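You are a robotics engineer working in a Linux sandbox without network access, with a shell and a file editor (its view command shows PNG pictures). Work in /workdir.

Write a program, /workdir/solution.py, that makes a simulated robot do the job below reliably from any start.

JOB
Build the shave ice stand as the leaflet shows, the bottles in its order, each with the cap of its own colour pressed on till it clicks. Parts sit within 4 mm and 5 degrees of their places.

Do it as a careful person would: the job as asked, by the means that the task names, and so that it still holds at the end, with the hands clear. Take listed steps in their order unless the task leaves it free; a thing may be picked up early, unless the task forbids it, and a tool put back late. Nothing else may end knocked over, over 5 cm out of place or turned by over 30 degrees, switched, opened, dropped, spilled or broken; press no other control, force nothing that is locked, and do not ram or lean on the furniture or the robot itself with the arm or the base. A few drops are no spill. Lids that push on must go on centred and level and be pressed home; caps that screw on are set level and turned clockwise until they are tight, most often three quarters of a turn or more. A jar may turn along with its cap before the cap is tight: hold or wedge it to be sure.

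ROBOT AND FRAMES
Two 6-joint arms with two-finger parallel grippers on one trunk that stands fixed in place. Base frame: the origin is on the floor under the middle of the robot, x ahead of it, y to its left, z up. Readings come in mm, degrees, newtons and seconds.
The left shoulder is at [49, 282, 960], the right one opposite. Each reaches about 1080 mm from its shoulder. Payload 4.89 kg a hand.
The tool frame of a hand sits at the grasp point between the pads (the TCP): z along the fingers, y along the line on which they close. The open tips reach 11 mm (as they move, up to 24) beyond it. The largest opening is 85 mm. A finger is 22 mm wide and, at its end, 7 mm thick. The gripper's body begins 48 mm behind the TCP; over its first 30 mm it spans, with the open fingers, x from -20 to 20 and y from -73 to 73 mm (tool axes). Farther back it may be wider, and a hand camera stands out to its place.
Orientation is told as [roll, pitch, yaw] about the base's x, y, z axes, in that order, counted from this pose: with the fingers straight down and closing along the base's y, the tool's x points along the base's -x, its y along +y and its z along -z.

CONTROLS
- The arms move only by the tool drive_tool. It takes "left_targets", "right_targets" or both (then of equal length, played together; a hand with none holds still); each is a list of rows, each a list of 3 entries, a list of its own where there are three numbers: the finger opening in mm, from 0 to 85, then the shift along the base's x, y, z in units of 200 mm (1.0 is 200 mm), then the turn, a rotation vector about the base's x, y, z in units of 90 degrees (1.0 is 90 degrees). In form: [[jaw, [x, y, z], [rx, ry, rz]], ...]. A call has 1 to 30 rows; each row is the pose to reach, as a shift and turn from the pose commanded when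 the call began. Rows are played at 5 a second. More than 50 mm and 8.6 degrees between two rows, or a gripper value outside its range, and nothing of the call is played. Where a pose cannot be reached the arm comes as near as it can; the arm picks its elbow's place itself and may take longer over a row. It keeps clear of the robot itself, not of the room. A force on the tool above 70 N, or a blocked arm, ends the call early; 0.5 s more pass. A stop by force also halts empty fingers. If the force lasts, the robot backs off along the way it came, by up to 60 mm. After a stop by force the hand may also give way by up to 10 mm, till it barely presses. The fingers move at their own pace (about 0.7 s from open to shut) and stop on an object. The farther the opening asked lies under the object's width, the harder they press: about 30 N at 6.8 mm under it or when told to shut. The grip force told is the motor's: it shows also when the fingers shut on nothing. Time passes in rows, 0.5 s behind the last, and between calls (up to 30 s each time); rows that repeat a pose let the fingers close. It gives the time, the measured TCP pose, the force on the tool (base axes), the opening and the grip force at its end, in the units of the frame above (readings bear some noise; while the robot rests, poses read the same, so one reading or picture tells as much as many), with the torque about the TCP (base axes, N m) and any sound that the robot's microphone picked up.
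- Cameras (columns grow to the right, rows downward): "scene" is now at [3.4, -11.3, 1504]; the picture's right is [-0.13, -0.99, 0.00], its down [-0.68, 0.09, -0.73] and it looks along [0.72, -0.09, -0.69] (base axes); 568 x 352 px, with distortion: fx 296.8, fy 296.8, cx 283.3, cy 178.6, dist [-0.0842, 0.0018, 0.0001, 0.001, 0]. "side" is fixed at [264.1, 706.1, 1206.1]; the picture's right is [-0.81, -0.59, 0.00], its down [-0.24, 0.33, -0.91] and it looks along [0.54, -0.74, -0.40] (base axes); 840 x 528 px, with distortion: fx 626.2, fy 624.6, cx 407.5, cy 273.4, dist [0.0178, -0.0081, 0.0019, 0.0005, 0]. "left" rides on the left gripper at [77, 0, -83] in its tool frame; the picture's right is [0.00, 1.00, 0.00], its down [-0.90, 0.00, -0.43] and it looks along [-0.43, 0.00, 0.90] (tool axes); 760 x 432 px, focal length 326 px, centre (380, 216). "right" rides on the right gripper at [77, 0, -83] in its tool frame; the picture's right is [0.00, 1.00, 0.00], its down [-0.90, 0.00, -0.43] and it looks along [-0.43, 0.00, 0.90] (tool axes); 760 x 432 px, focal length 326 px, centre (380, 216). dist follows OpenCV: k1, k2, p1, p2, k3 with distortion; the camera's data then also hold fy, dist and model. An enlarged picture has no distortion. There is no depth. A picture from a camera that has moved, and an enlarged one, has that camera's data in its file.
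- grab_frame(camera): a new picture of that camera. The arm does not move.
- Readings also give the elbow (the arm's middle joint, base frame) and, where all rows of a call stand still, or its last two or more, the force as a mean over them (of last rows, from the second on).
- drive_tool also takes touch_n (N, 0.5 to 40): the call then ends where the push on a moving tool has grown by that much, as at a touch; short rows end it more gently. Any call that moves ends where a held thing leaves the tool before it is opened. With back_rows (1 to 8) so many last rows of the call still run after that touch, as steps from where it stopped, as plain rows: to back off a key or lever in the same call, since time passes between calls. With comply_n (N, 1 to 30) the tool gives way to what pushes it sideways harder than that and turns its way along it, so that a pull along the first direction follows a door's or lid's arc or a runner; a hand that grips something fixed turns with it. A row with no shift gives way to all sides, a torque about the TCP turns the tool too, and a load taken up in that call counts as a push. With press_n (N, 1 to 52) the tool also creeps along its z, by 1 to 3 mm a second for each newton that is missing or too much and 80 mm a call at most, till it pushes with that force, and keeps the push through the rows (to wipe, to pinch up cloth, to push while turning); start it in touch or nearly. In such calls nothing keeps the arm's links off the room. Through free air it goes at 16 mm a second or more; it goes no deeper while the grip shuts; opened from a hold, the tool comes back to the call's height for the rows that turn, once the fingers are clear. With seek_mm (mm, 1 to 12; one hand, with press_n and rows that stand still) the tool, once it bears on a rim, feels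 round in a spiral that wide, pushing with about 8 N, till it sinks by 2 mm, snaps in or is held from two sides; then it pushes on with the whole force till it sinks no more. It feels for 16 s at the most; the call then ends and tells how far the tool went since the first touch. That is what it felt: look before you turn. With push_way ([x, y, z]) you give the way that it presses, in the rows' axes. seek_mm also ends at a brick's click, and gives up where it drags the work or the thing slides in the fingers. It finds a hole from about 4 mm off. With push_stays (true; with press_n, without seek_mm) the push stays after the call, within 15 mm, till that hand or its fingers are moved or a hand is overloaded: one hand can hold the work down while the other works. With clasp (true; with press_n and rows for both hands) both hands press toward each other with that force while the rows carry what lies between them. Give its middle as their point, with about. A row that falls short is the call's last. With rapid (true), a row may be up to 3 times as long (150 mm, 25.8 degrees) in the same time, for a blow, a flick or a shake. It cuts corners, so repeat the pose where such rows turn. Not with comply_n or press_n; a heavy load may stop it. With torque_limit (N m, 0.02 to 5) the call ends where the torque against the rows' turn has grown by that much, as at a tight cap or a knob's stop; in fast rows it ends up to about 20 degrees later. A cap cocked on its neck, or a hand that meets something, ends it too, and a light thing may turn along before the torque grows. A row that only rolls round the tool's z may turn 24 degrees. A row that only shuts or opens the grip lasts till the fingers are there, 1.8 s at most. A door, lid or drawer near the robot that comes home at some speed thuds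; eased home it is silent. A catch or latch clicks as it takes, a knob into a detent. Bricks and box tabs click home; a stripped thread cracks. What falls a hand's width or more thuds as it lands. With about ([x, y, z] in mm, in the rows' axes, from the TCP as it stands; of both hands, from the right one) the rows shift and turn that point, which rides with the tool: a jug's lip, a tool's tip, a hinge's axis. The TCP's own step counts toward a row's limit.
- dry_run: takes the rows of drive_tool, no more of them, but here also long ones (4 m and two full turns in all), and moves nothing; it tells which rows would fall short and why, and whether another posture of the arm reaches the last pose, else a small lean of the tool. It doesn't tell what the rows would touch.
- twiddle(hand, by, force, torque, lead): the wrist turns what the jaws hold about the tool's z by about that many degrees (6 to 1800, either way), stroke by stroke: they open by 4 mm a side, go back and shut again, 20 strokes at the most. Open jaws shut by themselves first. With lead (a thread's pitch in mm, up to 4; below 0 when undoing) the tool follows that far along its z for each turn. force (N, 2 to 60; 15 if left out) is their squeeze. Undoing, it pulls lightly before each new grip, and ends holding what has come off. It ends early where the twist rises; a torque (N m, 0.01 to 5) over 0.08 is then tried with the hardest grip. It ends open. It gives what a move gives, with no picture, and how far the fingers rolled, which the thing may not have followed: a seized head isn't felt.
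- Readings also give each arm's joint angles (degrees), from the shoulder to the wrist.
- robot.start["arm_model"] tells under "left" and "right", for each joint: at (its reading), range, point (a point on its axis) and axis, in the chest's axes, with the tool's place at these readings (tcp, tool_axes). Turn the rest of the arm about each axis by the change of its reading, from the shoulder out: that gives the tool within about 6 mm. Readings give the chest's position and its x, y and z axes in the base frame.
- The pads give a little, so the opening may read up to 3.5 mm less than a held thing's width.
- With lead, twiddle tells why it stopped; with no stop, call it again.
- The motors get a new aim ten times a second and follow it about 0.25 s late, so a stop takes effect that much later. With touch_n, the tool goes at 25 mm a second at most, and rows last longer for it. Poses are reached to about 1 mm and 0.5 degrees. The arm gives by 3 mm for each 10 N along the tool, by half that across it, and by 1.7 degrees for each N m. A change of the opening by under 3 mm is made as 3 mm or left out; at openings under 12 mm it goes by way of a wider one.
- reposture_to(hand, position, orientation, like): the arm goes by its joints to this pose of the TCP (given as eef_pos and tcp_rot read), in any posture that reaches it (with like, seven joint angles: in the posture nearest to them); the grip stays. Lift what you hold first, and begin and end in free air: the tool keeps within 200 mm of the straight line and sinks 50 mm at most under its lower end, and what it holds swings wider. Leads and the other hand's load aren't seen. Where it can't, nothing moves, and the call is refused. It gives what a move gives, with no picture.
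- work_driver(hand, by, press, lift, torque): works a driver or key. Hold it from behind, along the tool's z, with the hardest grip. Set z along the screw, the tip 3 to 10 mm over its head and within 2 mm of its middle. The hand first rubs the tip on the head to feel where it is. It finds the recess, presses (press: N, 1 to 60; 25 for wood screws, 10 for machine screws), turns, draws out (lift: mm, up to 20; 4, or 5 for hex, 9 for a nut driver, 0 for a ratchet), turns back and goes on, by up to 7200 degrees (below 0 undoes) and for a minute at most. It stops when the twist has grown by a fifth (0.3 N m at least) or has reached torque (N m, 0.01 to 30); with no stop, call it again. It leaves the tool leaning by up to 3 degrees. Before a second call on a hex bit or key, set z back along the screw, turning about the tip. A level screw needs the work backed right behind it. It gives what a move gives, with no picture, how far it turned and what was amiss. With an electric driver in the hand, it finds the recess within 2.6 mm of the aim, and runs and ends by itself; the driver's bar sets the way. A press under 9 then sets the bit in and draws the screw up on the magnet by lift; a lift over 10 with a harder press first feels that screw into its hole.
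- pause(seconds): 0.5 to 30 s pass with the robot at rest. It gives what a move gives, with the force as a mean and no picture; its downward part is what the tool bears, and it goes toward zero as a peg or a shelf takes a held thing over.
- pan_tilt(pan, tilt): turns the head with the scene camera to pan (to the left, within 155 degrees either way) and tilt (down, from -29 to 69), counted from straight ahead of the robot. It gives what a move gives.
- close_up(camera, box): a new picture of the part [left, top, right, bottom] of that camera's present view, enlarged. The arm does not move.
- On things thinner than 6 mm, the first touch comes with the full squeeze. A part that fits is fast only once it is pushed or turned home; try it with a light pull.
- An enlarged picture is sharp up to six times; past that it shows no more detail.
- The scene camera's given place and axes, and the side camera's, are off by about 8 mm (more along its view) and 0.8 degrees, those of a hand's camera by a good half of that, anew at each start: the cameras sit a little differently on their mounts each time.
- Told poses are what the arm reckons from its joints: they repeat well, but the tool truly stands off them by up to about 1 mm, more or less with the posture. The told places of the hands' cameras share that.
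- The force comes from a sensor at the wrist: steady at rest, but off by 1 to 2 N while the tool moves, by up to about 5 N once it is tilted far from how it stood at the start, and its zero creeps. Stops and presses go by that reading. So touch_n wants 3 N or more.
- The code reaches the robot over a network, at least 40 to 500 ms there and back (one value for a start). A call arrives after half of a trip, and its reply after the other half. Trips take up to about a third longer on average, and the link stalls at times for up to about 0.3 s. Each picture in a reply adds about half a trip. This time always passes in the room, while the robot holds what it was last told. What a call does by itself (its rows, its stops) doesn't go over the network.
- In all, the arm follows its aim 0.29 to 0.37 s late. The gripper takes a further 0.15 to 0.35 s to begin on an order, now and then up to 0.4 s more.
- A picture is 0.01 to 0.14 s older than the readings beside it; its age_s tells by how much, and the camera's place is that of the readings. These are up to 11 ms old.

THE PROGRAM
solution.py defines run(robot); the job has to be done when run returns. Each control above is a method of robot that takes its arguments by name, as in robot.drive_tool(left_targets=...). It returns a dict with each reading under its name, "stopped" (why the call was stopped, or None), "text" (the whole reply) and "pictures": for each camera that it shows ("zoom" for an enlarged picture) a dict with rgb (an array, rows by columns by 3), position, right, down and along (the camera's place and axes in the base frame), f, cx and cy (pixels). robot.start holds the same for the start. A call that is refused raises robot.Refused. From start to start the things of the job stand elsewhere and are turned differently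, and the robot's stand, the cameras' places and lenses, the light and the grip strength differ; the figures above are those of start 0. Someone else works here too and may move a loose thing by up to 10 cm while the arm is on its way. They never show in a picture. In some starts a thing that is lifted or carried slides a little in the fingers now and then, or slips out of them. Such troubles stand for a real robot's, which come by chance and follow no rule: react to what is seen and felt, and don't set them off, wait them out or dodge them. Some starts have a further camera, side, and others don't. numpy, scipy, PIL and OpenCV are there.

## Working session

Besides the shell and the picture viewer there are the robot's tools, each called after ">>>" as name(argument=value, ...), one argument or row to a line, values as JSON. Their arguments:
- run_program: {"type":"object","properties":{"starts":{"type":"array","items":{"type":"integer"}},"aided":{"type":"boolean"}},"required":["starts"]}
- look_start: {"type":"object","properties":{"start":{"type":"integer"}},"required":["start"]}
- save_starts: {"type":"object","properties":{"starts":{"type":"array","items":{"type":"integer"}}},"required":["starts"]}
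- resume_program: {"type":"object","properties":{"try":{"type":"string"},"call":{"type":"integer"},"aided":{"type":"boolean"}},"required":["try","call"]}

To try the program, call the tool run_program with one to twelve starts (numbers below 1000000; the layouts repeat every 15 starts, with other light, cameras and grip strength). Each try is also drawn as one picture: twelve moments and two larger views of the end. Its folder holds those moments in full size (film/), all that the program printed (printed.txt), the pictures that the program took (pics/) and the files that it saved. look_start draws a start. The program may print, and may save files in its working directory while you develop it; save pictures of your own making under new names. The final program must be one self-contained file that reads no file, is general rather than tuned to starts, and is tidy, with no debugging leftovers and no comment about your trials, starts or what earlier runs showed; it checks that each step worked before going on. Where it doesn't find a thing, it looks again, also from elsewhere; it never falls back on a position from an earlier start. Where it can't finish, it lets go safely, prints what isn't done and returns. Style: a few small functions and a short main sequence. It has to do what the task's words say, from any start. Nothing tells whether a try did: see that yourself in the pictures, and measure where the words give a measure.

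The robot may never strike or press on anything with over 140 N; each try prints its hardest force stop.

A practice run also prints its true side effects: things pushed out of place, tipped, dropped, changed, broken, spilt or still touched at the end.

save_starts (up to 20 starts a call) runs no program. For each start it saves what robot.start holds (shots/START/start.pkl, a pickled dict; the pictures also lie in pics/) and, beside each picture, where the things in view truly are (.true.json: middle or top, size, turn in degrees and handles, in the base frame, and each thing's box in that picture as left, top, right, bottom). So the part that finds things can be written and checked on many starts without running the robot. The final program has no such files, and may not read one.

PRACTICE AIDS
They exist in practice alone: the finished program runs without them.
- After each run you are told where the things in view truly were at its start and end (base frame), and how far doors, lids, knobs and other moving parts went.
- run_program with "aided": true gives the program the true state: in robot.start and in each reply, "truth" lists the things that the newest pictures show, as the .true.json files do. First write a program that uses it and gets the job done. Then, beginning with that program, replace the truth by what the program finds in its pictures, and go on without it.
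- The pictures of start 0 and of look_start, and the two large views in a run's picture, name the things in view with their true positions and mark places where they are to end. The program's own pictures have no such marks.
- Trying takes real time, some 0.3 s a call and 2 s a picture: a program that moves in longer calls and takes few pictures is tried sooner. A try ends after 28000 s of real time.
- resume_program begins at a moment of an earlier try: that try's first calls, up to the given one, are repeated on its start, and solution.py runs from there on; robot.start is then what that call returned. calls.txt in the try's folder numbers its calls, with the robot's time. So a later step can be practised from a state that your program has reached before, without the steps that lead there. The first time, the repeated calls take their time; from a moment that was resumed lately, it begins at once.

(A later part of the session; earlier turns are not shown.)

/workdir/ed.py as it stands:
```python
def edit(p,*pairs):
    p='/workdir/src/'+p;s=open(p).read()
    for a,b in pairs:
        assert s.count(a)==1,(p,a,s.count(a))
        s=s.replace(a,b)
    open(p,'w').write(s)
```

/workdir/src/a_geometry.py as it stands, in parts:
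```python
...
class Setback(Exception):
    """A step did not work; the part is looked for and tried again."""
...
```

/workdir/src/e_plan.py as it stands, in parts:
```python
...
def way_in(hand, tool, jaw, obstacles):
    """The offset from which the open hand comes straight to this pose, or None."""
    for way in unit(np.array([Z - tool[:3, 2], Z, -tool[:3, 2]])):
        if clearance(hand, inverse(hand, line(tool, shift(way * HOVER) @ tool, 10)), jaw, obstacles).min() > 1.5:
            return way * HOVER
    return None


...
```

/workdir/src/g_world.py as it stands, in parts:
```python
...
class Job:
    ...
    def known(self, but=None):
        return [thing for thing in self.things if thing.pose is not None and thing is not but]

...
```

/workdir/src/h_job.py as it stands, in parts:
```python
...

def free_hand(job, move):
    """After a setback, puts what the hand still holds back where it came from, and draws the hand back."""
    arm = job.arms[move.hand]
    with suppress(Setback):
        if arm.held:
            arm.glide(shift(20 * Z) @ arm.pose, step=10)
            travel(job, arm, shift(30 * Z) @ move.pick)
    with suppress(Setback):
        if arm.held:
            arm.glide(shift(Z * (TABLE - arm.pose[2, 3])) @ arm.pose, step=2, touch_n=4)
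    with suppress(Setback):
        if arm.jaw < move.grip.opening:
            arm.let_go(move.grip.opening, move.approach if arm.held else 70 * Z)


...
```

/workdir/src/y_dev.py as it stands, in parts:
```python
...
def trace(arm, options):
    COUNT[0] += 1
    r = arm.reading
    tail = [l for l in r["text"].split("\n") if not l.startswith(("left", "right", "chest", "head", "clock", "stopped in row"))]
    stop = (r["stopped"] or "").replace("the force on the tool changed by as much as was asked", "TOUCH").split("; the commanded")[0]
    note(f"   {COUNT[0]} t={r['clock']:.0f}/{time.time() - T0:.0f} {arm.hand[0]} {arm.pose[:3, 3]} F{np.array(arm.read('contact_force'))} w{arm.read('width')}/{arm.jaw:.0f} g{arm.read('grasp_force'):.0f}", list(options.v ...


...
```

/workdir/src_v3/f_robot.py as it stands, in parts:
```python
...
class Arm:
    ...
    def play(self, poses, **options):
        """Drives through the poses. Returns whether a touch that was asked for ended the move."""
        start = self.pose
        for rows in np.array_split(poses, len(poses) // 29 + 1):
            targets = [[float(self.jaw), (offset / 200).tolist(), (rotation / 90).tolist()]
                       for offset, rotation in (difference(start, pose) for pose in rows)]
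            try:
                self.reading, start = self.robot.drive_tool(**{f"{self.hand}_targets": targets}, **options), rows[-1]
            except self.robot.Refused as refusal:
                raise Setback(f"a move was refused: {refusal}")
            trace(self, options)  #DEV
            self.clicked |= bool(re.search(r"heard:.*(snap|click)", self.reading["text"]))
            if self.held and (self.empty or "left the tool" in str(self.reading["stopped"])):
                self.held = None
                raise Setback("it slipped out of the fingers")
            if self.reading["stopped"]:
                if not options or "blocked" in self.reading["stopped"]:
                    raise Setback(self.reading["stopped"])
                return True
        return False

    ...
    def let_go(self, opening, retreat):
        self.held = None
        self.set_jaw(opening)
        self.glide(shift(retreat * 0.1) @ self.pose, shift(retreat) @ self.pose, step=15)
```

```bash
cd /workdir && tail -40 runs/013_start48/notes.txt | cut -c1-260; echo; grep -n "left the tool" runs/01*/notes.txt | cut -c1-330; ls runs/014_start48; cat runs/014_start48/printed.txt; cat solution.py | head -30
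```

```text
   385 t=993/1070 l [ 619.7  329.9 1108.8] F[-0.2  0.4 -1.1] w85.1/85 g0   
   387 t=997/1072 l [ 760.1  420.5 1060.9] F[0.1 0.7 0. ] w85.1/85 g0   
   389 t=1000/1075 l [ 840.4  329.6 1039.3] F[-0.2  0.8 -1.1] w85.1/85 g0   
   391 t=1004/1078 l [ 760.1   60.1 1040.9] F[ 0.4  0.2 -2. ] w85.1/85 g0   
   393 t=1008/1082 l [ 759.8  -20.1 1019.9] F[ 0.2  0.5 -0.6] w85.1/85 g0   
   395 t=1013/1088 l [ 399.4  559.9 1099.6] F[ 0.2  0.3 -0.3] w85.1/85 g0   
   396 t=1017/1091 r [ 619.6 -330.1 1110.1] F[-0.7  0.  -0.1] w84.7/85 g0   
   397 t=1018/1092 r [ 619.6 -330.2 1110.1] F[-0.6 -0.3 -0.5] w84.7/85 g0   
   399 t=1021/1095 r [ 760.1 -420.4 1060.3] F[-0.5  1.2 -0.1] w84.7/85 g0   
   401 t=1025/1099 r [ 840.2 -329.1 1039.8] F[-0.5  0.  -0.5] w84.7/85 g0   
   403 t=1028/1102 r [ 759.3  -60.3 1040.1] F[-0.2 -0.1 -0.6] w84.7/85 g0   
   405 t=1032/1107 r [ 760.4   20.  1019.7] F[-0.2  0.  -0.3] w84.7/85 g0   
  check teal base 0.83 [ 0.  -0.1  0. ] [ 0.  0. -0.] False
  check tan five-hole rail 0.94 [-0.2  0.1  0.2] [0.  0.2 0. ] True
  check brown three-hole rail 0.83 [-0.   0.   0.1] [ 0.1 -0.2  0.2] True
  check brown sign 0.87 [-0.2  0.1 -0. ] [0.  0.  0.1] False
  check red bottle 0.66 [-0.2  0.1  0.6] [0.3 0.1 0. ] True
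  check orange bottle 0.84 [-0.2 -0.1  1.4] [ 0.2  0.1 -0. ] True
  check yellow bottle 0.84 [-0.1 -0.1  1.5] [-0.1 -0.2 -0. ] True
  check green bottle 0.61 [-0.1 -0.2 -0.6] [-0.2 -1.6  0. ] True
  check blue bottle 0.74 [ 0.3 -0.7 -0.9] [-1.  -1.1  0. ] True
  check pink cup 0.81 [-0.1  0.1  0.6] [0.3 0.5 0. ] True
  check pink cup 0.8 [-0.2 -0.   0.5] [ 0.4  0.7 -0. ] True
  check pink cup 0.8 [-0.2  0.   0.5] [-0.4  0.2  0. ] True
  check red cap 0.82 [ 0.1 -0.  -0.6] [-0.2  0.2  0. ] True
  check orange cap 0.84 [ 0.   0.1 -0.5] [-0.1  0.1  0. ] True
  check yellow cap 0.85 [ 0.   0.1 -0.5] [-0.1  0.2 -0. ] True
  check green cap 0.87 [ 0.2  0.  -0.7] [-0.3 -0.3 -0. ] True
  check blue cap 0.84 [ 0.2  0.1 -0.7] [ 0.2 -0.  -0. ] True
   pic 386
   pic 388
   pic 390
   pic 392
   pic 394
   pic 398
   pic 400
   pic 402
   pic 404
   pic 406
   407 t=1052/1138 r [ 400.5 -560.1 1100. ] F[-0.1  0.8 -1. ] w84.7/85 g0   

runs/010_start33/notes.txt:278:   182 t=494/850 r [ 881.3 -220.3 1020.1] F[1.1 0.1 0.4] w14.7/15 g0  stopped in row 5 (right hand): the held thing left the tool 
runs/010_start33/notes.txt:279:!! stopped in row 5 (right hand): the held thing left the tool; the commanded pose is now the measured one
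runs/010_start40/notes.txt:115:   71 t=196/449 r [ 723.9 -325.2 1078.5] F[-0.5 -1.  -0.9] w46.1/46 g0  stopped in row 11 (right hand): the held thing left the tool heard: thud
runs/010_start40/notes.txt:326:   210 t=539/879 r [872.8 -16.2 933.6] F[-0.1 -1.1 -0.9] w12.5/15 g0  stopped in row 5 (right hand): the held thing left the tool 
runs/010_start40/notes.txt:327:!! stopped in row 5 (right hand): the held thing left the tool; the commanded pose is now the measured one
runs/010_start40/notes.txt:337:   218 t=561/910 r [865.4 -23.7 934. ] F[ 0.8 -0.9 -0.5] w16.1/15 g1  stopped in row 6 (right hand): the held thing left the tool 
runs/010_start40/notes.txt:338:!! stopped in row 6 (right hand): the held thing left the tool; the commanded pose is now the measured one
runs/010_start40/notes.txt:349:   227 t=588/948 l [862.4 -14.5 931.3] F[-0.7  0.5 -0.3] w15.1/15 g0  stopped in row 6 (left hand): the held thing left the tool 
runs/010_start40/notes.txt:350:!! stopped in row 6 (left hand): the held thing left the tool; the commanded pose is now the measured one
runs/010_start40/notes.txt:360:   235 t=609/982 l [866.7 -13.5 930. ] F[-0.9  0.9 -0.4] w14.4/15 g0  stopped in row 5 (left hand): the held thing left the tool 
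runs/010_start40/notes.txt:361:!! stopped in row 5 (left hand): the held thing left the tool; the commanded pose is now the measured one
runs/010_start40/notes.txt:372:   244 t=638/1026 r [848.  -28.7 929.2] F[ 0.  -0.7 -0.5] w15.1/15 g0  stopped in row 6 (right hand): the held thing left the tool 
runs/010_start40/notes.txt:373:!! stopped in row 6 (right hand): the held thing left the tool; the commanded pose is now the measured one
runs/010_start40/notes.txt:485:   314 t=817/1282 r [869.3 -16.2 933.1] F[ 1.1 -0.2 -1. ] w15.1/15 g0  stopped in row 6 (right hand): the held thing left the tool 
runs/010_start40/notes.txt:486:!! stopped in row 6 (right hand): the held thing left the tool; the commanded pose is now the measured one
runs/010_start41/notes.txt:248:   164 t=419/756 r [889.8 -99.8 933.1] F[ 0.1 -0.3 -0.2] w15.6/15 g0  stopped in row 5 (right hand): the held thing left the tool 
runs/010_start41/notes.txt:249:!! stopped in row 5 (right hand): the held thing left the tool; the commanded pose is now the measured one
runs/010_start41/notes.txt:259:   172 t=441/787 r [883.5 -97.5 927. ] F[-0.8  0.4 -0.1] w14.8/15 g0  stopped in row 5 (right hand): the held thing left the tool 
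runs/010_start41/notes.txt:260:!! stopped in row 5 (right hand): the held thing left the tool; the commanded pose is now the measured one
runs/010_start41/notes.txt:272:   182 t=471/829 l [873.3 -94.  923.9] F[ 0.2 -0.4 -1. ] w15.9/15 g0  stopped in row 5 (left hand): the held thing left the tool 
runs/010_start41/notes.txt:273:!! stopped in row 5 (left hand): the held thing left the tool; the commanded pose is now the measured one
runs/010_start41/notes.txt:284:   191 t=500/871 r [ 884.4 -118.3  939.5] F[-0.1  0.7 -1.5] w15.2/15 g0  stopped in row 6 (right hand): the held thing left the tool 
runs/010_start41/notes.txt:285:!! stopped in row 6 (right hand): the held thing left the tool; the commanded pose is now the measured one
runs/010_start41/notes.txt:295:   199 t=522/902 r [ 863.2 -113.9  932.9] F[ 0.1  0.2 -1.2] w15.2/15 g0  stopped in row 6 (right hand): the held thing left the tool 
runs/010_start41/notes.txt:296:!! stopped in row 6 (right hand): the held thing left the tool; the commanded pose is now the measured one
runs/010_start41/notes.txt:306:   207 t=543/933 r [ 886.4 -101.1  933.3] F[0.4 0.3 0.2] w14.8/15 g0  stopped in row 6 (right hand): the held thing left the tool 
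runs/010_start41/notes.txt:307:!! stopped in row 6 (right hand): the held thing left the tool; the commanded pose is now the measured one
runs/010_start41/notes.txt:319:   217 t=573/972 l [875.  -65.9 950.4] F[-0.6  0.6 -0.7] w16.8/15 g0  stopped in row 7 (left hand): the held thing left the tool 
runs/010_start41/notes.txt:320:!! stopped in row 7 (left hand): the held thing left the tool; the commanded pose is now the measured one
runs/010_start41/notes.txt:331:   226 t=602/1013 r [884.1 -97.8 927.2] F[-0.4  1.4  0. ] w14.8/15 g0  stopped in row 5 (right hand): the held thing left the tool 
runs/010_start41/notes.txt:332:!! stopped in row 5 (right hand): the held thing left the tool; the commanded pose is now the measured one
runs/010_start41/notes.txt:395:   267 t=716/1169 r [ 887.7 -129.2  927.5] F[ 0.7  1.2 -1.9] w14.8/15 g0  stopped in row 6 (right hand): the held thing left the tool 
runs/010_start41/notes.txt:396:!! stopped in row 6 (right hand): the held thing left the tool; the commanded pose is now the measured one
runs/010_start41/notes.txt:406:   275 t=738/1208 r [ 889.9 -101.3  932.6] F[0.4 0.6 1. ] w15.6/15 g0  stopped in row 6 (right hand): the held thing left the tool 
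runs/010_start41/notes.txt:407:!! stopped in row 6 (right hand): the held thing left the tool; the commanded pose is now the measured one
runs/010_start41/notes.txt:468:   314 t=840/1348 l [873.1 -92.3 935.1] F[ 0.9 -1.  -1.1] w15.2/15 g0  stopped in row 6 (left hand): the held thing left the tool 
runs/010_start41/notes.txt:469:!! stopped in row 6 (left hand): the held thing left the tool; the commanded pose is now the measured one
runs/010_start41/notes.txt:480:   323 t=870/1393 r [888.1 -97.4 919.6] F[0.2 0.  0. ] w14.8/15 g0  stopped in row 5 (right hand): the held thing left the tool 
runs/010_start41/notes.txt:481:!! stopped in row 5 (right hand): the held thing left the tool; the commanded pose is now the measured one
runs/010_start41/notes.txt:493:   333 t=900/1434 l [881.5 -76.5 922.5] F[-0.6 -0.2 -0.1] w15.2/15 g0  stopped in row 6 (left hand): the held thing left the tool 
runs/010_start41/notes.txt:494:!! stopped in row 6 (left hand): the held thing left the tool; the commanded pose is now the measured one
runs/010_start41/notes.txt:576:   387 t=1051/1631 r [ 891.6 -214.8  930.7] F[-0.1  0.2  0.1] w15.2/15 g0  stopped in row 4 (right hand): the held thing left the tool 
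runs/010_start41/notes.txt:577:!! stopped in row 4 (right hand): the held thing left the tool; the commanded pose is now the measured one
runs/010_start41/notes.txt:587:   395 t=1070/1661 r [ 886.  -217.   930.2] F[0.  0.  1.2] w15.2/15 g0  stopped in row 5 (right hand): the held thing left the tool 
runs/010_start41/notes.txt:588:!! stopped in row 5 (right hand): the held thing left the tool; the commanded pose is now the measured one
runs/010_start41/notes.txt:598:   403 t=1090/1691 r [ 885.2 -226.8  928.7] F[-0.2  0.3 -0.8] w14.8/15 g0  stopped in row 5 (right hand): the held thing left the tool 
runs/010_start41/notes.txt:599:!! stopped in row 5 (right hand): the held thing left the tool; the commanded pose is now the measured one
runs/010_start41/notes.txt:609:   411 t=1113/1724 r [ 875.2 -219.8  924.5] F[ 0.2 -0.2 -0.6] w14.0/15 g0  stopped in row 5 (right hand): the held thing left the tool 
runs/010_start41/notes.txt:610:!! stopped in row 5 (right hand): the held thing left the tool; the commanded pose is now the measured one
runs/010_start41/notes.txt:620:   419 t=1134/1757 r [ 885.3 -216.4  930.7] F[0.4 0.2 1.2] w13.6/15 g0  stopped in row 5 (right hand): the held thing left the tool 
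runs/010_start41/notes.txt:621:!! stopped in row 5 (right hand): the held thing left the tool; the commanded pose is now the measured one
runs/010_start41/notes.txt:735:   491 t=1328/1990 r [ 887.3 -236.7  930.9] F[ 1.   0.9 -0.8] w15.2/15 g0  stopped in row 5 (right hand): the held thing left the tool 
runs/010_start41/notes.txt:736:!! stopped in row 5 (right hand): the held thing left the tool; the commanded pose is now the measured one
runs/010_start41/notes.txt:746:   499 t=1349/2022 r [ 887.2 -216.3  930.2] F[ 0.6 -0.3  0.2] w15.2/15 g0  stopped in row 5 (right hand): the held thing left the tool 
runs/010_start41/notes.txt:747:!! stopped in row 5 (right hand): the held thing left the tool; the commanded pose is now the measured one
runs/010_start41/notes.txt:759:   509 t=1380/2061 l [ 868.7 -195.9  929.1] F[ 0.1 -0.3 -0.9] w15.9/15 g0  stopped in row 6 (left hand): the held thing left the tool 
runs/010_start41/notes.txt:760:!! stopped in row 6 (left hand): the held thing left the tool; the commanded pose is now the measured one
runs/010_start41/notes.txt:772:   519 t=1412/2103 r [ 887.  -216.3  933.2] F[ 1.1 -0.7  0.9] w15.6/15 g0  stopped in row 6 (right hand): the held thing left the tool 
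runs/010_start41/notes.txt:773:!! stopped in row 6 (right hand): the held thing left the tool; the commanded pose is now the measured one
runs/011_start43/notes.txt:133:   82 t=199/451 r [876.7 130.2 852.5] F[-0.3  0.4  0.5] w28.8/30 g5  stopped in row 4 (right hand): the held thing left the tool 
runs/011_start43/notes.txt:439:   293 t=729/1131 r [ 714.9 -520.2  814.3] F[-0.1  0.4 -0.8] w56.0/54 g5  stopped in row 2 (right hand): the held thing left the tool 
runs/011_start44/notes.txt:180:   110 t=297/602 r [683.  189.3 791.7] F[ 1.   0.3 -0.5] w43.2/46 g0  stopped in row 4 (right hand): the held thing left the tool 
runs/011_start44/notes.txt:272:   170 t=445/768 l [753.7 364.3 851.6] F[-2.2 -1.2  1.1] w29.5/30 g10  stopped in row 4 (left hand): the held thing left the tool 
runs/011_start45/notes.txt:404:   276 t=734/1178 r [ 784.4 -418.9  855.4] F[ 0.   0.3 -0.7] w53.2/54 g0  stopped in row 6 (right hand): the held thing left the tool 
runs/011_start45/notes.txt:456:   308 t=822/1280 r [ 777.  -346.   863.3] F[-0.9 -0.3 -1.8] w53.2/54 g0  stopped in row 17 (right hand): the held thing left the tool 
runs/011_start45/notes.txt:545:   366 t=966/1448 r [ 807.4 -538.4 1003.9] F[ 0.4  0.3 -0.7] w54.0/54 g0  stopped in row 8 (right hand): the held thing left the tool heard: thud
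runs/011_start48/notes.txt:536:   361 t=935/1414 r [966.4 -50.6 910.6] F[-0.5 -0.5  0.4] w2.1/4 g0  stopped in row 4 (right hand): the held thing left the tool 
runs/011_start49/notes.txt:422:   283 t=746/1168 l [965.9 150.3 828.6] F[ 0.3 -0.5  2.1] w16.8/18 g0  stopped in row 10 (left hand): the held thing left the tool 
runs/011_start55/notes.txt:130:   84 t=227/483 r [744.7 106.6 921.7] F[ 0.6 -0.8 -0.4] w46.0/46 g0  stopped in row 9 (right hand): the held thing left the tool heard: thud
runs/011_start55/notes.txt:483:   326 t=916/1425 r [ 783.3 -334.   803.2] F[-0.3 -0.3  0.4] w55.2/54 g6  stopped in row 1 (right hand): the held thing left the tool 
runs/011_start55/notes.txt:484:!! stopped in row 1 (right hand): the held thing left the tool; the commanded pose is now the measured one
runs/012_start45/notes.txt:8:   276 t=734/802 r [ 780.5 -431.2  848.8] F[ 0.5  0.4 -0.2] w49.2/50 g0  stopped in row 6 (right hand): the held thing left the tool 
runs/012_start45/notes.txt:98:   334 t=882/982 r [ 899.1 -392.5  980.6] F[-1.2 -0.5 -2.3] w4.0/4 g0  stopped in row 6 (right hand): the held thing left the tool 
runs/013_start48/notes.txt:14:   358 t=913/974 r [967.8 -50.3 905.2] F[-0.5 -0.3  1.7] w2.1/4 g0  stopped in row 3 (right hand): the held thing left the tool 
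calls.txt
film
film.png
pics
printed.txt
sheet.png
solution.py
from PIL import Image
def run(robot):
    ims=[robot.grab_frame(camera="right")["pictures"]["right"]["rgb"]]
    ims.append(robot.close_up(camera="scene",box=[234,110,364,200])["pictures"]["zoom"]["rgb"])
    robot.drive_tool(right_targets=[[4,[-0.0383*k,0,0.0321*k],[0,0,0]] for k in range(1,8)])
    ims.append(robot.grab_frame(camera="right")["pictures"]["right"]["rgb"])
    ims.append(robot.close_up(camera="scene",box=[234,110,364,200])["pictures"]["zoom"]["rgb"])
    W=Image.new("RGB",(1520,864))
    for k,i in enumerate(ims): W.paste(Image.fromarray(i).resize((760,432)),(k%2*760,k//2*432))
    W.save("sheet.png")
```

```bash
cd /workdir && head -22 runs/013_start48/notes.txt | cut -c1-220; sed -n 528,542p runs/011_start48/notes.txt | cut -c1-200; sed -n 130,137p runs/011_start43/notes.txt | cut -c1-200;  sed -n 436,443p runs/011_start43/notes.txt | cut -c1-200; sed -n 269,276p runs/011_start44/notes.txt | cut -c1-200; sed -n 480,488p runs/011_start55/notes.txt | cut -c1-200
cat > solution.py <<'E'
from PIL import Image
def run(robot):
    ims=[]
    r=robot.start
    print(r["clock"], r["right_width"], r["right_grasp_force"], r["right_contact_force"])
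    for k in range(5):
        r=robot.pause(seconds=0.5)
        print(r["clock"], r["right_width"], r["right_grasp_force"], r["right_contact_force"], r["stopped"])
    ims.append(robot.grab_frame(camera="right")["pictures"]["right"]["rgb"])
    ims.append(robot.close_up(camera="scene",box=[234,110,364,200])["pictures"]["zoom"]["rgb"])
    r=robot.drive_tool(right_targets=[[24,[0,0,0],[0,0,0]]])
    print(r["clock"], r["right_width"], r["right_grasp_force"], r["right_contact_force"], r["stopped"])
    r=robot.pause(seconds=1.5)
    ims.append(robot.grab_frame(camera="right")["pictures"]["right"]["rgb"])
    ims.append(robot.close_up(camera="scene",box=[234,110,364,200])["pictures"]["zoom"]["rgb"])
    W=Image.new("RGB",(1520,864))
    for k,i in enumerate(ims): W.paste(Image.fromarray(i).resize((760,432)),(k%2*760,k//2*432))
    W.save("sheet.png")
E
```

```text
== brown sign right 11.8 0.5 seat 50.0 50.0
   349 t=896/952 r [ 834.1 -317.   931.6] F[-0.5  0.1  0.6] w23.6/24 g0   
confirm 0.74 [ 0.8  0.   0.   0.   0.  -0.3]
   pic 350
   351 t=901/958 r [ 907.8 -322.6  870.3] F[-1.   0.1  1.1] w23.6/24 g0 [6]  
   352 t=903/960 r [ 907.8 -322.7  870.3] F[-1.  -0.1  1. ] w12.0/4 g26   
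   353 t=904/962 r [ 907.9 -323.5  898.8] F[0.  0.  0.5] w12.0/4 g26   
   354 t=910/969 r [968.  -49.8 952.6] F[ 0.1 -0.2  0.5] w12.0/4 g27   
in hand 0 0.92 [ 4.4 -0.5  0.9  0.3  1.4 -0.1]
   pic 355
   356 t=911/972 r [966.5 -50.7 920.7] F[-0.2 -0.2  1.5] w12.0/4 g27   
host 0.88 [-0.1 -0.1  0.   0.   0.  -0. ]
   pic 357
   358 t=913/974 r [967.8 -50.3 905.2] F[-0.5 -0.3  1.7] w2.1/4 g0  stopped in row 3 (right hand): the held thing left the tool 
!! it slipped out of the fingers
   359 t=914/975 r [967.9 -50.3 905.2] F[-0.3 -0.1  1.5] w23.9/24 g0   
   360 t=916/977 r [967.7 -50.2 975.2] F[ 0.4 -0.1  0.4] w23.9/24 g0   
   361 t=920/981 r [ 619.1 -330.1 1109.7] F[ 0.3  0.4 -0.5] w23.9/24 g0   
   362 t=922/982 r [ 619.2 -330.1 1109.7] F[ 0.4  0.3 -0.3] w84.7/85 g0   
   364 t=926/986 r [ 761.1 -420.2 1059.9] F[-0.4  0.5 -0.6] w84.7/85 g0   
   366 t=929/990 r [ 839.3 -329.7 1040.9] F[ 0.  -0.2 -0.3] w84.7/85 g0   
   368 t=932/993 r [ 760.3  -59.6 1038.9] F[ 0.5 -0.2 -0.1] w84.7/85 g0   
   356 t=912/1355 r [967.4 -50.3 901.8] F[0.2 0.3 0.9] w12.0/4 g26   
   357 t=914/1360 r [967.9 -50.2 892.6] F[-0.1 -0.2  1.5] w12.0/4 g27 [5] stopped in row 8 (right hand): TOUCH 
short by [0.4 0.2 6.2]
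   358 t=932/1405 r [966.6 -50.7 891.7] F[0.  0.  8.1] w12.0/4 g27 [12, [0, 0, -1], 4]  the right tool went since the first touch: [-1.0, -0.6, -1.0]
felt [-0.9 -0.3  5.3]
   359 t=933/1408 r [966.4 -50.7 891.6] F[ 0.2 -0.6  1.5] w12.0/4 g27 [8] stopped in row 4 (right hand): TOUCH 
host 0.86 [-0.1  0.1  0.   0.   0.   0. ]
   pic 360
   361 t=935/1414 r [966.4 -50.6 910.6] F[-0.5 -0.5  0.4] w2.1/4 g0  stopped in row 4 (right hand): the held thing left the tool 
!! it slipped out of the fingers
   362 t=936/1415 r [966.4 -50.6 910.4] F[-0.3 -0.4  0.4] w23.9/24 g0   
   363 t=938/1416 r [966.7 -50.6 980.6] F[0.  0.  0.9] w23.9/24 g0   
   364 t=942/1420 r [ 619.3 -330.4 1109.7] F[-1.   0.6 -0.3] w23.9/24 g0   
   365 t=944/1422 r [ 619.4 -330.4 1109.6] F[-0.5  0.9 -0.4] w84.7/85 g0   
   367 t=948/1426 r [ 760.1 -420.  1060.5] F[-0.5  0.4 -0.1] w84.7/85 g0   
   pic 79
   80 t=196/447 r [876.6 129.4 823.9] F[ 0.   0.2 -0.3] w50.0/50 g0 [6]  
   81 t=198/449 r [877.6 129.1 824.2] F[-0.3  0.6 -0.1] w37.2/30 g33   
   82 t=199/451 r [876.7 130.2 852.5] F[-0.3  0.4  0.5] w28.8/30 g5  stopped in row 4 (right hand): the held thing left the tool 
!! it slipped out of the fingers
   83 t=201/453 r [876.7 130.2 852.5] F[-0.2  0.3 -0.7] w50.0/50 g0   
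   84 t=203/455 r [876.9 130.7 922.4] F[-0.1  0.5 -0.6] w50.0/50 g0   
   85 t=207/459 r [ 619.2 -330.3 1110.5] F[0.2 0.1 0.2] w50.0/50 g0   
   pic 290
   291 t=726/1127 r [ 714.9 -520.4  803.7] F[-0.3  0.2 -0.1] w69.6/70 g0 [6]  
   292 t=728/1130 r [ 715.3 -520.3  804.7] F[-0.9  0.2  2.4] w53.6/54 g28   
   293 t=729/1131 r [ 714.9 -520.2  814.3] F[-0.1  0.4 -0.8] w56.0/54 g5  stopped in row 2 (right hand): the held thing left the tool 
!! it slipped out of the fingers
   294 t=730/1132 r [ 714.9 -520.3  814.4] F[ 0.   0.5 -1.2] w70.0/70 g0   
   295 t=732/1134 r [ 714.5 -520.3  884.2] F[-0.3  0.3 -0.3] w70.0/70 g0   
   296 t=736/1137 r [ 620.  -329.3 1110.5] F[ 0.6  0.  -0.5] w70.0/70 g0   
   pic 167
   168 t=441/763 l [754.4 364.2 822.8] F[-1.7 -2.1  0.4] w50.0/50 g0 [6]  
   169 t=443/766 l [754.4 364.2 823. ] F[-1.8 -2.2  0.5] w37.4/30 g35   
   170 t=445/768 l [753.7 364.3 851.6] F[-2.2 -1.2  1.1] w29.5/30 g10  stopped in row 4 (left hand): the held thing left the tool 
!! it slipped out of the fingers
   171 t=446/769 l [753.7 364.2 851.5] F[-1.5 -2.1 -0.9] w50.0/50 g0   
   172 t=448/771 l [753.7 364.1 921.4] F[-2.6 -1.9 -1.5] w50.0/50 g0   
   173 t=451/773 l [ 619.8  330.  1110.1] F[ 0.2 -1.5 -1. ] w50.0/50 g0   
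confirm 0.77 [ 0.1 -0.3 -0.  -0.  -0.   0. ]
   pic 324
   325 t=914/1422 r [ 783.4 -334.   802.8] F[-0.2  0.   0.3] w70.0/70 g0 [6]  
   326 t=916/1425 r [ 783.3 -334.   803.2] F[-0.3 -0.3  0.4] w55.2/54 g6  stopped in row 1 (right hand): the held thing left the tool 
!! stopped in row 1 (right hand): the held thing left the tool; the commanded pose is now the measured one
   327 t=917/1426 r [ 783.3 -334.   803.3] F[ 0.  -0.1  0.1] w69.6/70 g0   
   328 t=920/1428 r [ 783.1 -334.   872.6] F[ 0.3 -0.2 -0.4] w69.6/70 g0   
   329 t=923/1431 r [ 620.5 -330.2 1110.5] F[ 0.6 -0.6 -0.1] w69.6/70 g0   
   330 t=924/1433 r [ 620.5 -330.2 1110.5] F[ 1.  -0.7 -0.3] w85.2/85 g0   
```

>>> resume_program(
  try="013_start48",
  call=358,
)

```text
start 48: the program ran to its end; ended at 922 s after 11 calls; force stops 0; side effects: none; picture: runs/015_start48/film.png
truly, at the start (base frame, mm): stand base middle [901.0, -50.0, 752.0], turned -91.0 degrees; five-hole rail middle [669.0, 150.0, 745.0], turned -94.0 degrees; three-hole rail middle [662.0, -225.0, 745.0], turned -88.0 degrees; surfboard sign middle [915.0, -324.0, 833.0], turned -95.0 degrees; stepped end block middle [802.0, -268.0, 769.0], turned -93.0 degrees; stepped end block middle [786.0, -363.0, 769.0], turned 82.0 degrees; cherry bottle middle [816.0, 317.0, 795.0], turned 177.0 degrees; mango bottle middle [1053.0, 290.0, 795.0], turned 53.0 degrees; lemon bottle middle [788.0, 245.0, 795.0], turned -179.0 degrees; lime bottle middle [855.0, 215.0, 795.0], turned -136.0 degrees; coconut bottle middle [949.0, 203.0, 795.0], turned -26.0 degrees; shave ice cup middle [747.0, -467.0, 770.0], turned 148.0 degrees; shave ice cup middle [941.0, -511.0, 770.0], turned -162.0 degrees; shave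 ice cup middle [1057.0, -403.0, 770.0], turned -163.0 degrees; nozzle cap middle [1107.0, 195.0, 750.0], turned -96.0 degrees; nozzle cap middle [960.0, 355.0, 750.0], turned -147.0 degrees
truly, at the end (base frame, mm): stand base middle [901.0, -50.0, 752.0], turned -91.0 degrees; five-hole rail middle [924.0, -49.0, 807.0], turned -91.0 degrees; three-hole rail middle [850.0, -48.0, 782.0], turned -91.0 degrees; surfboard sign middle [1038.0, -31.0, 825.0], turned -80.0 degrees; stepped end block middle [890.0, 110.0, 786.0], turned -91.0 degrees; stepped end block middle [884.0, -209.0, 786.0], turned -91.0 degrees; cherry bottle middle [926.0, 63.0, 812.0], turned 172.0 degrees; mango bottle middle [924.0, 6.0, 812.0], turned 20.0 degrees; lemon bottle middle [924.0, -51.0, 812.0], turned 138.0 degrees; lime bottle middle [922.0, -108.0, 812.0], turned -133.0 degrees; coconut bottle middle [922.0, -164.0, 812.0], turned -45.0 degrees; shave ice cup middle [852.0, 41.0, 787.0], turned -175.0 degrees; shave ice cup middle [850.0, -48.0, 787.0], turned -127.0 degrees; shave ice cup middle [849.0, -138.0, 787.0], turned -167.0 degrees; nozzle cap middle [926.0, 63.0, 876.0], turned 139.0 degrees; nozzle cap middle [924.0, 6.0, 876.0], turned -176.0 degrees
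913.1 12.0 26.2 [-0.4, -0.3, 1.1]
914.1 12.0 26.6 [-0.2, 0.1, 0.9] None
915.2 12.0 26.2 [-0.3, 0.3, 0.9] None
916.2 12.0 26.0 [-0.4, 0.4, 0.7] None
917.3 12.0 26.1 [-0.4, 0.1, 0.8] None
918.3 12.0 27.1 [-0.2, -0.1, 0.6] None
920.0 23.9 0.0 [-0.3, 0.2, 1.2] None
```

```bash
cd /workdir && export OMP_NUM_THREADS=1 OPENBLAS_NUM_THREADS=1 && cat > /tmp/e.py <<'E'
from ed import edit
edit('f_robot.py',
('''            if self.held and (self.empty or "left the tool" in str(self.reading["stopped"])):
                self.held = None
                raise Setback("it slipped out of the fingers")
            if self.reading["stopped"]:
                if not options or "blocked" in self.reading["stopped"]:
                    raise Setback(self.reading["stopped"])
                return True
''','''            stopped = self.reading["stopped"] or ""
            if "left the tool" in stopped:
                self.reading = self.robot.pause(seconds=0.5)
                trace(self, options)  #DEV
            if self.held and self.empty:
                self.held = None
                raise Setback("it slipped out of the fingers")
            if stopped:
                if not options or re.search("blocked|left the tool", stopped):
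                    raise Setback(stopped)
                return True
'''))
edit('h_job.py',
('def free_hand(job, move):','def free_hand(job, part, move):'),
('''            arm.let_go(move.grip.opening, move.approach if arm.held else 70 * Z)
''','''            way = way_in(arm.hand, arm.pose, move.grip.opening, job.known(part) + [part.at(arm.pose @ inv(move.grip.pose))])
            arm.let_go(move.grip.opening, 70 * Z if way is None else way)
'''),
('        free_hand(job, move)','        free_hand(job, part, move)'))
E
PYTHONPATH=. python /tmp/e.py && ./build.sh && cat t7.py && (time python t7.py 0 1 2 3 4 5 6 7 > /tmp/a.txt) 2>&1 | grep real & 
cd /workdir; sleep 5; export OMP_NUM_THREADS=1 OPENBLAS_NUM_THREADS=1; python t7.py 8 9 10 11 12 13 14 > /tmp/b.txt; wait; cat /tmp/a.txt /tmp/b.txt | cut -c1-400 | head -60
```

```text
1780 solution.py
from lib import *
tilt=lambda T:int(round(angle_between(T[:3,2],-Z)))
def dry(job,tag):
    t=time.time();out=[]
    for n in range(45):
        waiting=next((parts for step in job.steps if (parts:=[p for p in step if not p.done])),[])
        if not waiting:break
        p,m=choose(job,waiting)
        if m is None:
            out.append(f'STUCK {[(str(p),p.middle[:2].round()) for p in waiting]}')
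            for p in waiting:p.pose,p.done=p.host.pose@p.seat,True
            continue
        out.append(f"{'' if p in waiting else 'ASIDE '}{p.kind.name[:3]} {m.hand[0].upper()}{m.grip.width:.0f}:{tilt(m.pick)}>{tilt(m.place)}"+(f'c{m.grip.cost:.1f}' if m.grip.cost>1.4 else '')+('' if m.is_seat else '~'))
        p.pose,p.done=m.goal,m.is_seat
    print(tag,round(time.time()-t),len(out),'|'.join(out),flush=True)
if __name__=='__main__':
    for s in map(int,sys.argv[1:]): dry(job_of(s),s)
real	8m20.197s
0 58 20 end R18:0>0|end R18:20>20|thr R54:0>0|fiv R54:0>0|bot L38:30>30|bot L38:20>20|bot L19:40>40|bot L19:30>30|bot L19:40>40|cap L26:54>60|cap L26:54>60|cap L26:44>70|cap L26:15>6~|cap R26:54>60|cap L26:44>70|cup R58:0>0|cup R58:0>0|ASIDE sig R12:40>40~|cup R58:50>50|sig R12:50>50
1 57 20 end R18:10>10|ASIDE sig R12:40>40~|end R66:30>30c1.5|thr R54:0>0|fiv R54:0>0|bot L38:10>10|bot L38:20>20|bot R38:10>10|bot L38:20>20|bot L19:40>40|cap L26:44>70|cap L26:54>60|cap L26:54>60|cap L26:54>60|cap L41:38>38c10.3~|cap L26:54>60|cup R58:0>0|cup R58:0>0|cup R58:20>20|sig R12:50>50
2 56 19 end R66:10>10c1.5|end R18:20>20|thr R54:20>20|fiv R54:0>0|bot L38:0>0|bot L38:20>20|bot L38:10>10|bot L38:10>10|bot L38:20>20|cap L26:44>70|cap L26:44>70|cap L26:54>60|cap L26:54>60|cap L26:15>6~|cap R26:44>70|cup R58:10>10|cup R58:10>10|cup R58:20>20|sig R12:40>40
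3 55 20 end R18:0>0~|end R18:30>30|end R18:10>10|thr R54:0>0|fiv R54:20>20|bot L38:20>20|bot L38:10>10|bot R38:30>30|bot L19:40>40|bot L19:30>30|cap L26:44>70|cap L26:54>60|cap L26:54>60|cap L26:44>70|cap L41:48>48c10.6~|cap L26:54>60|cup R58:0>0|cup R58:10>10|cup R58:30>30|sig R12:50>50
4 53 19 end R18:0>0|end R18:20>20|thr R54:0>0|fiv R54:10>10|bot L38:30>30|bot R38:20>20|bot L38:20>20|bot L38:20>20|bot L19:30>30|cap L26:44>70|cap L26:54>60|cap L26:6>6~|cap R26:54>60|cap L26:54>60|cap L26:54>60|cup R58:10>10|cup R58:0>0|cup R58:40>40|sig R12:50>50
5 102 20 end R18:0>0|end R18:10>10|thr R54:0>0|fiv R54:0>0|bot L38:20>20|bot R38:10>10|bot L38:20>20|bot L38:10>10|bot L19:40>40|cap L26:54>60|cap L26:10>10|cap L26:54>60|cap L26:6>6~|cap R26:54>60|cap L41:38>38c10.6~|cap L26:54>60|cup R58:0>0|cup R58:10>10|cup R58:40>40|sig R12:50>50
6 62 20 end R18:20>20|end R18:0>0|thr R54:0>0|fiv R54:10>10|bot R38:40>40|bot R38:20>20|bot L38:10>10|bot L19:40>40|bot L38:30>30|cap L26:54>60|cap R26:44>70|cap L26:44>70|cap L26:46>70|cap L26:6>6~|cap R26:44>70|cup R58:0>0|cup R58:10>10|ASIDE sig R12:40>40~|cup R58:40>40|sig R12:50>50
7 57 19 end R18:10>10|end R18:0>0|thr R54:0>0|fiv R54:0>0|bot L38:20>20|bot R38:10>10|bot L38:10>10|bot R38:20>20|bot L19:40>40|cap L26:44>70|cap L26:44>70|cap R26:44>70|cap L26:6>6~|cap L26:54>60|cap L26:46>70|cup R58:0>0|cup R58:0>0|cup R58:40>40|sig R12:50>50
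8 54 19 end R66:0>0c1.5|end R18:10>10|thr R54:0>0|fiv R54:0>0|bot L38:30>30|bot L38:20>20|bot L38:10>10|bot L38:30>30|bot L19:30>30|cap L26:54>60|cap L26:54>60|cap L26:44>70|cap L26:4>4~|cap L26:54>60|cap L26:44>70|cup R58:0>0|cup R58:10>10|cup R58:30>30|sig R12:50>50
9 99 22 end R18:20>20|end R18:0>0|thr R54:10>10|fiv R54:0>0|bot L38:10>10|bot L38:10>10|bot L38:20>20|bot L19:30>30|bot L38:10>10|cap R26:54>60|cap L26:6>6~|cap R26:44>70|cap L26:54>60|cap L26:44>70|cap L26:36>36~|cap R26:44>70|cup R58:0>0|cup R58:20>20|ASIDE sig R12:40>40~|cup R58:50>50~|cup R58:10>10|sig R12:40>40
10 109 21 end R18:20>20|ASIDE sig R12:40>40~|end R66:40>40c1.5|thr R54:0>1|fiv R54:10>10|bot L38:10>10|bot L38:20>20|bot L38:10>10|bot L38:20>20|bot L38:10>10|cap L26:54>60|cap L26:44>70|cap L26:44>70|cap L26:6>6~|cap L26:54>60|cap L36:40>40c9.3~|cap L26:44>70|cup R58:20>20|cup R58:10>10|cup R58:0>0|sig R12:50>50
11 26 19 end R18:20>20~|end R18:0>0|end R18:20>20|thr R54:0>0|fiv R54:10>10|bot R38:20>20|bot L38:20>20|bot L38:20>20|bot L19:40>40|bot L38:40>40|cap R26:54>60|cap R26:44>70|cap L26:54>60|cap L26:54>60|cap L26:46>70|cup R58:0>0|cup R58:0>0|cup R58:50>50|sig R12:50>50
12 92 20 end R18:0>0|end R18:10>10|thr R54:0>0|fiv R54:0>0|bot L38:40>40|bot L38:30>30|bot L38:10>10|bot L38:20>20|bot L19:30>30|cap R26:44>70|cap R26:44>70|cap L26:6>6~|cap R26:54>60|cap L26:46>70|cap L36:30>30c9.0~|cap R26:54>60|cup R58:0>0|cup R58:0>0|cup R58:10>10|sig R12:50>50
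13 11 18 end R18:0>0|end R18:20>20|thr R54:0>0|fiv R54:10>10|bot R38:20>20|bot L38:30>30|bot L38:20>20|bot L19:50>50|bot L38:40>40|cap L26:54>60|cap R26:44>70|cap L26:44>70|cap L26:54>60|cap L26:46>70|cup R58:0>0|cup R58:10>10|cup R58:40>40|sig R12:50>50
14 57 19 end R18:0>0|end R18:30>30|thr R54:0>0|fiv R54:10>10|bot L38:20>20|bot L38:30>30|bot L38:20>20|bot L38:10>10|bot L19:30>30|cap L26:54>60|cap L26:54>60|cap L26:44>70|cap L26:46>70|cap L36:40>40c9.3~|cap R26:54>60|cup R58:0>0|cup R58:10>10|cup R58:10>10|sig R12:50>50
```

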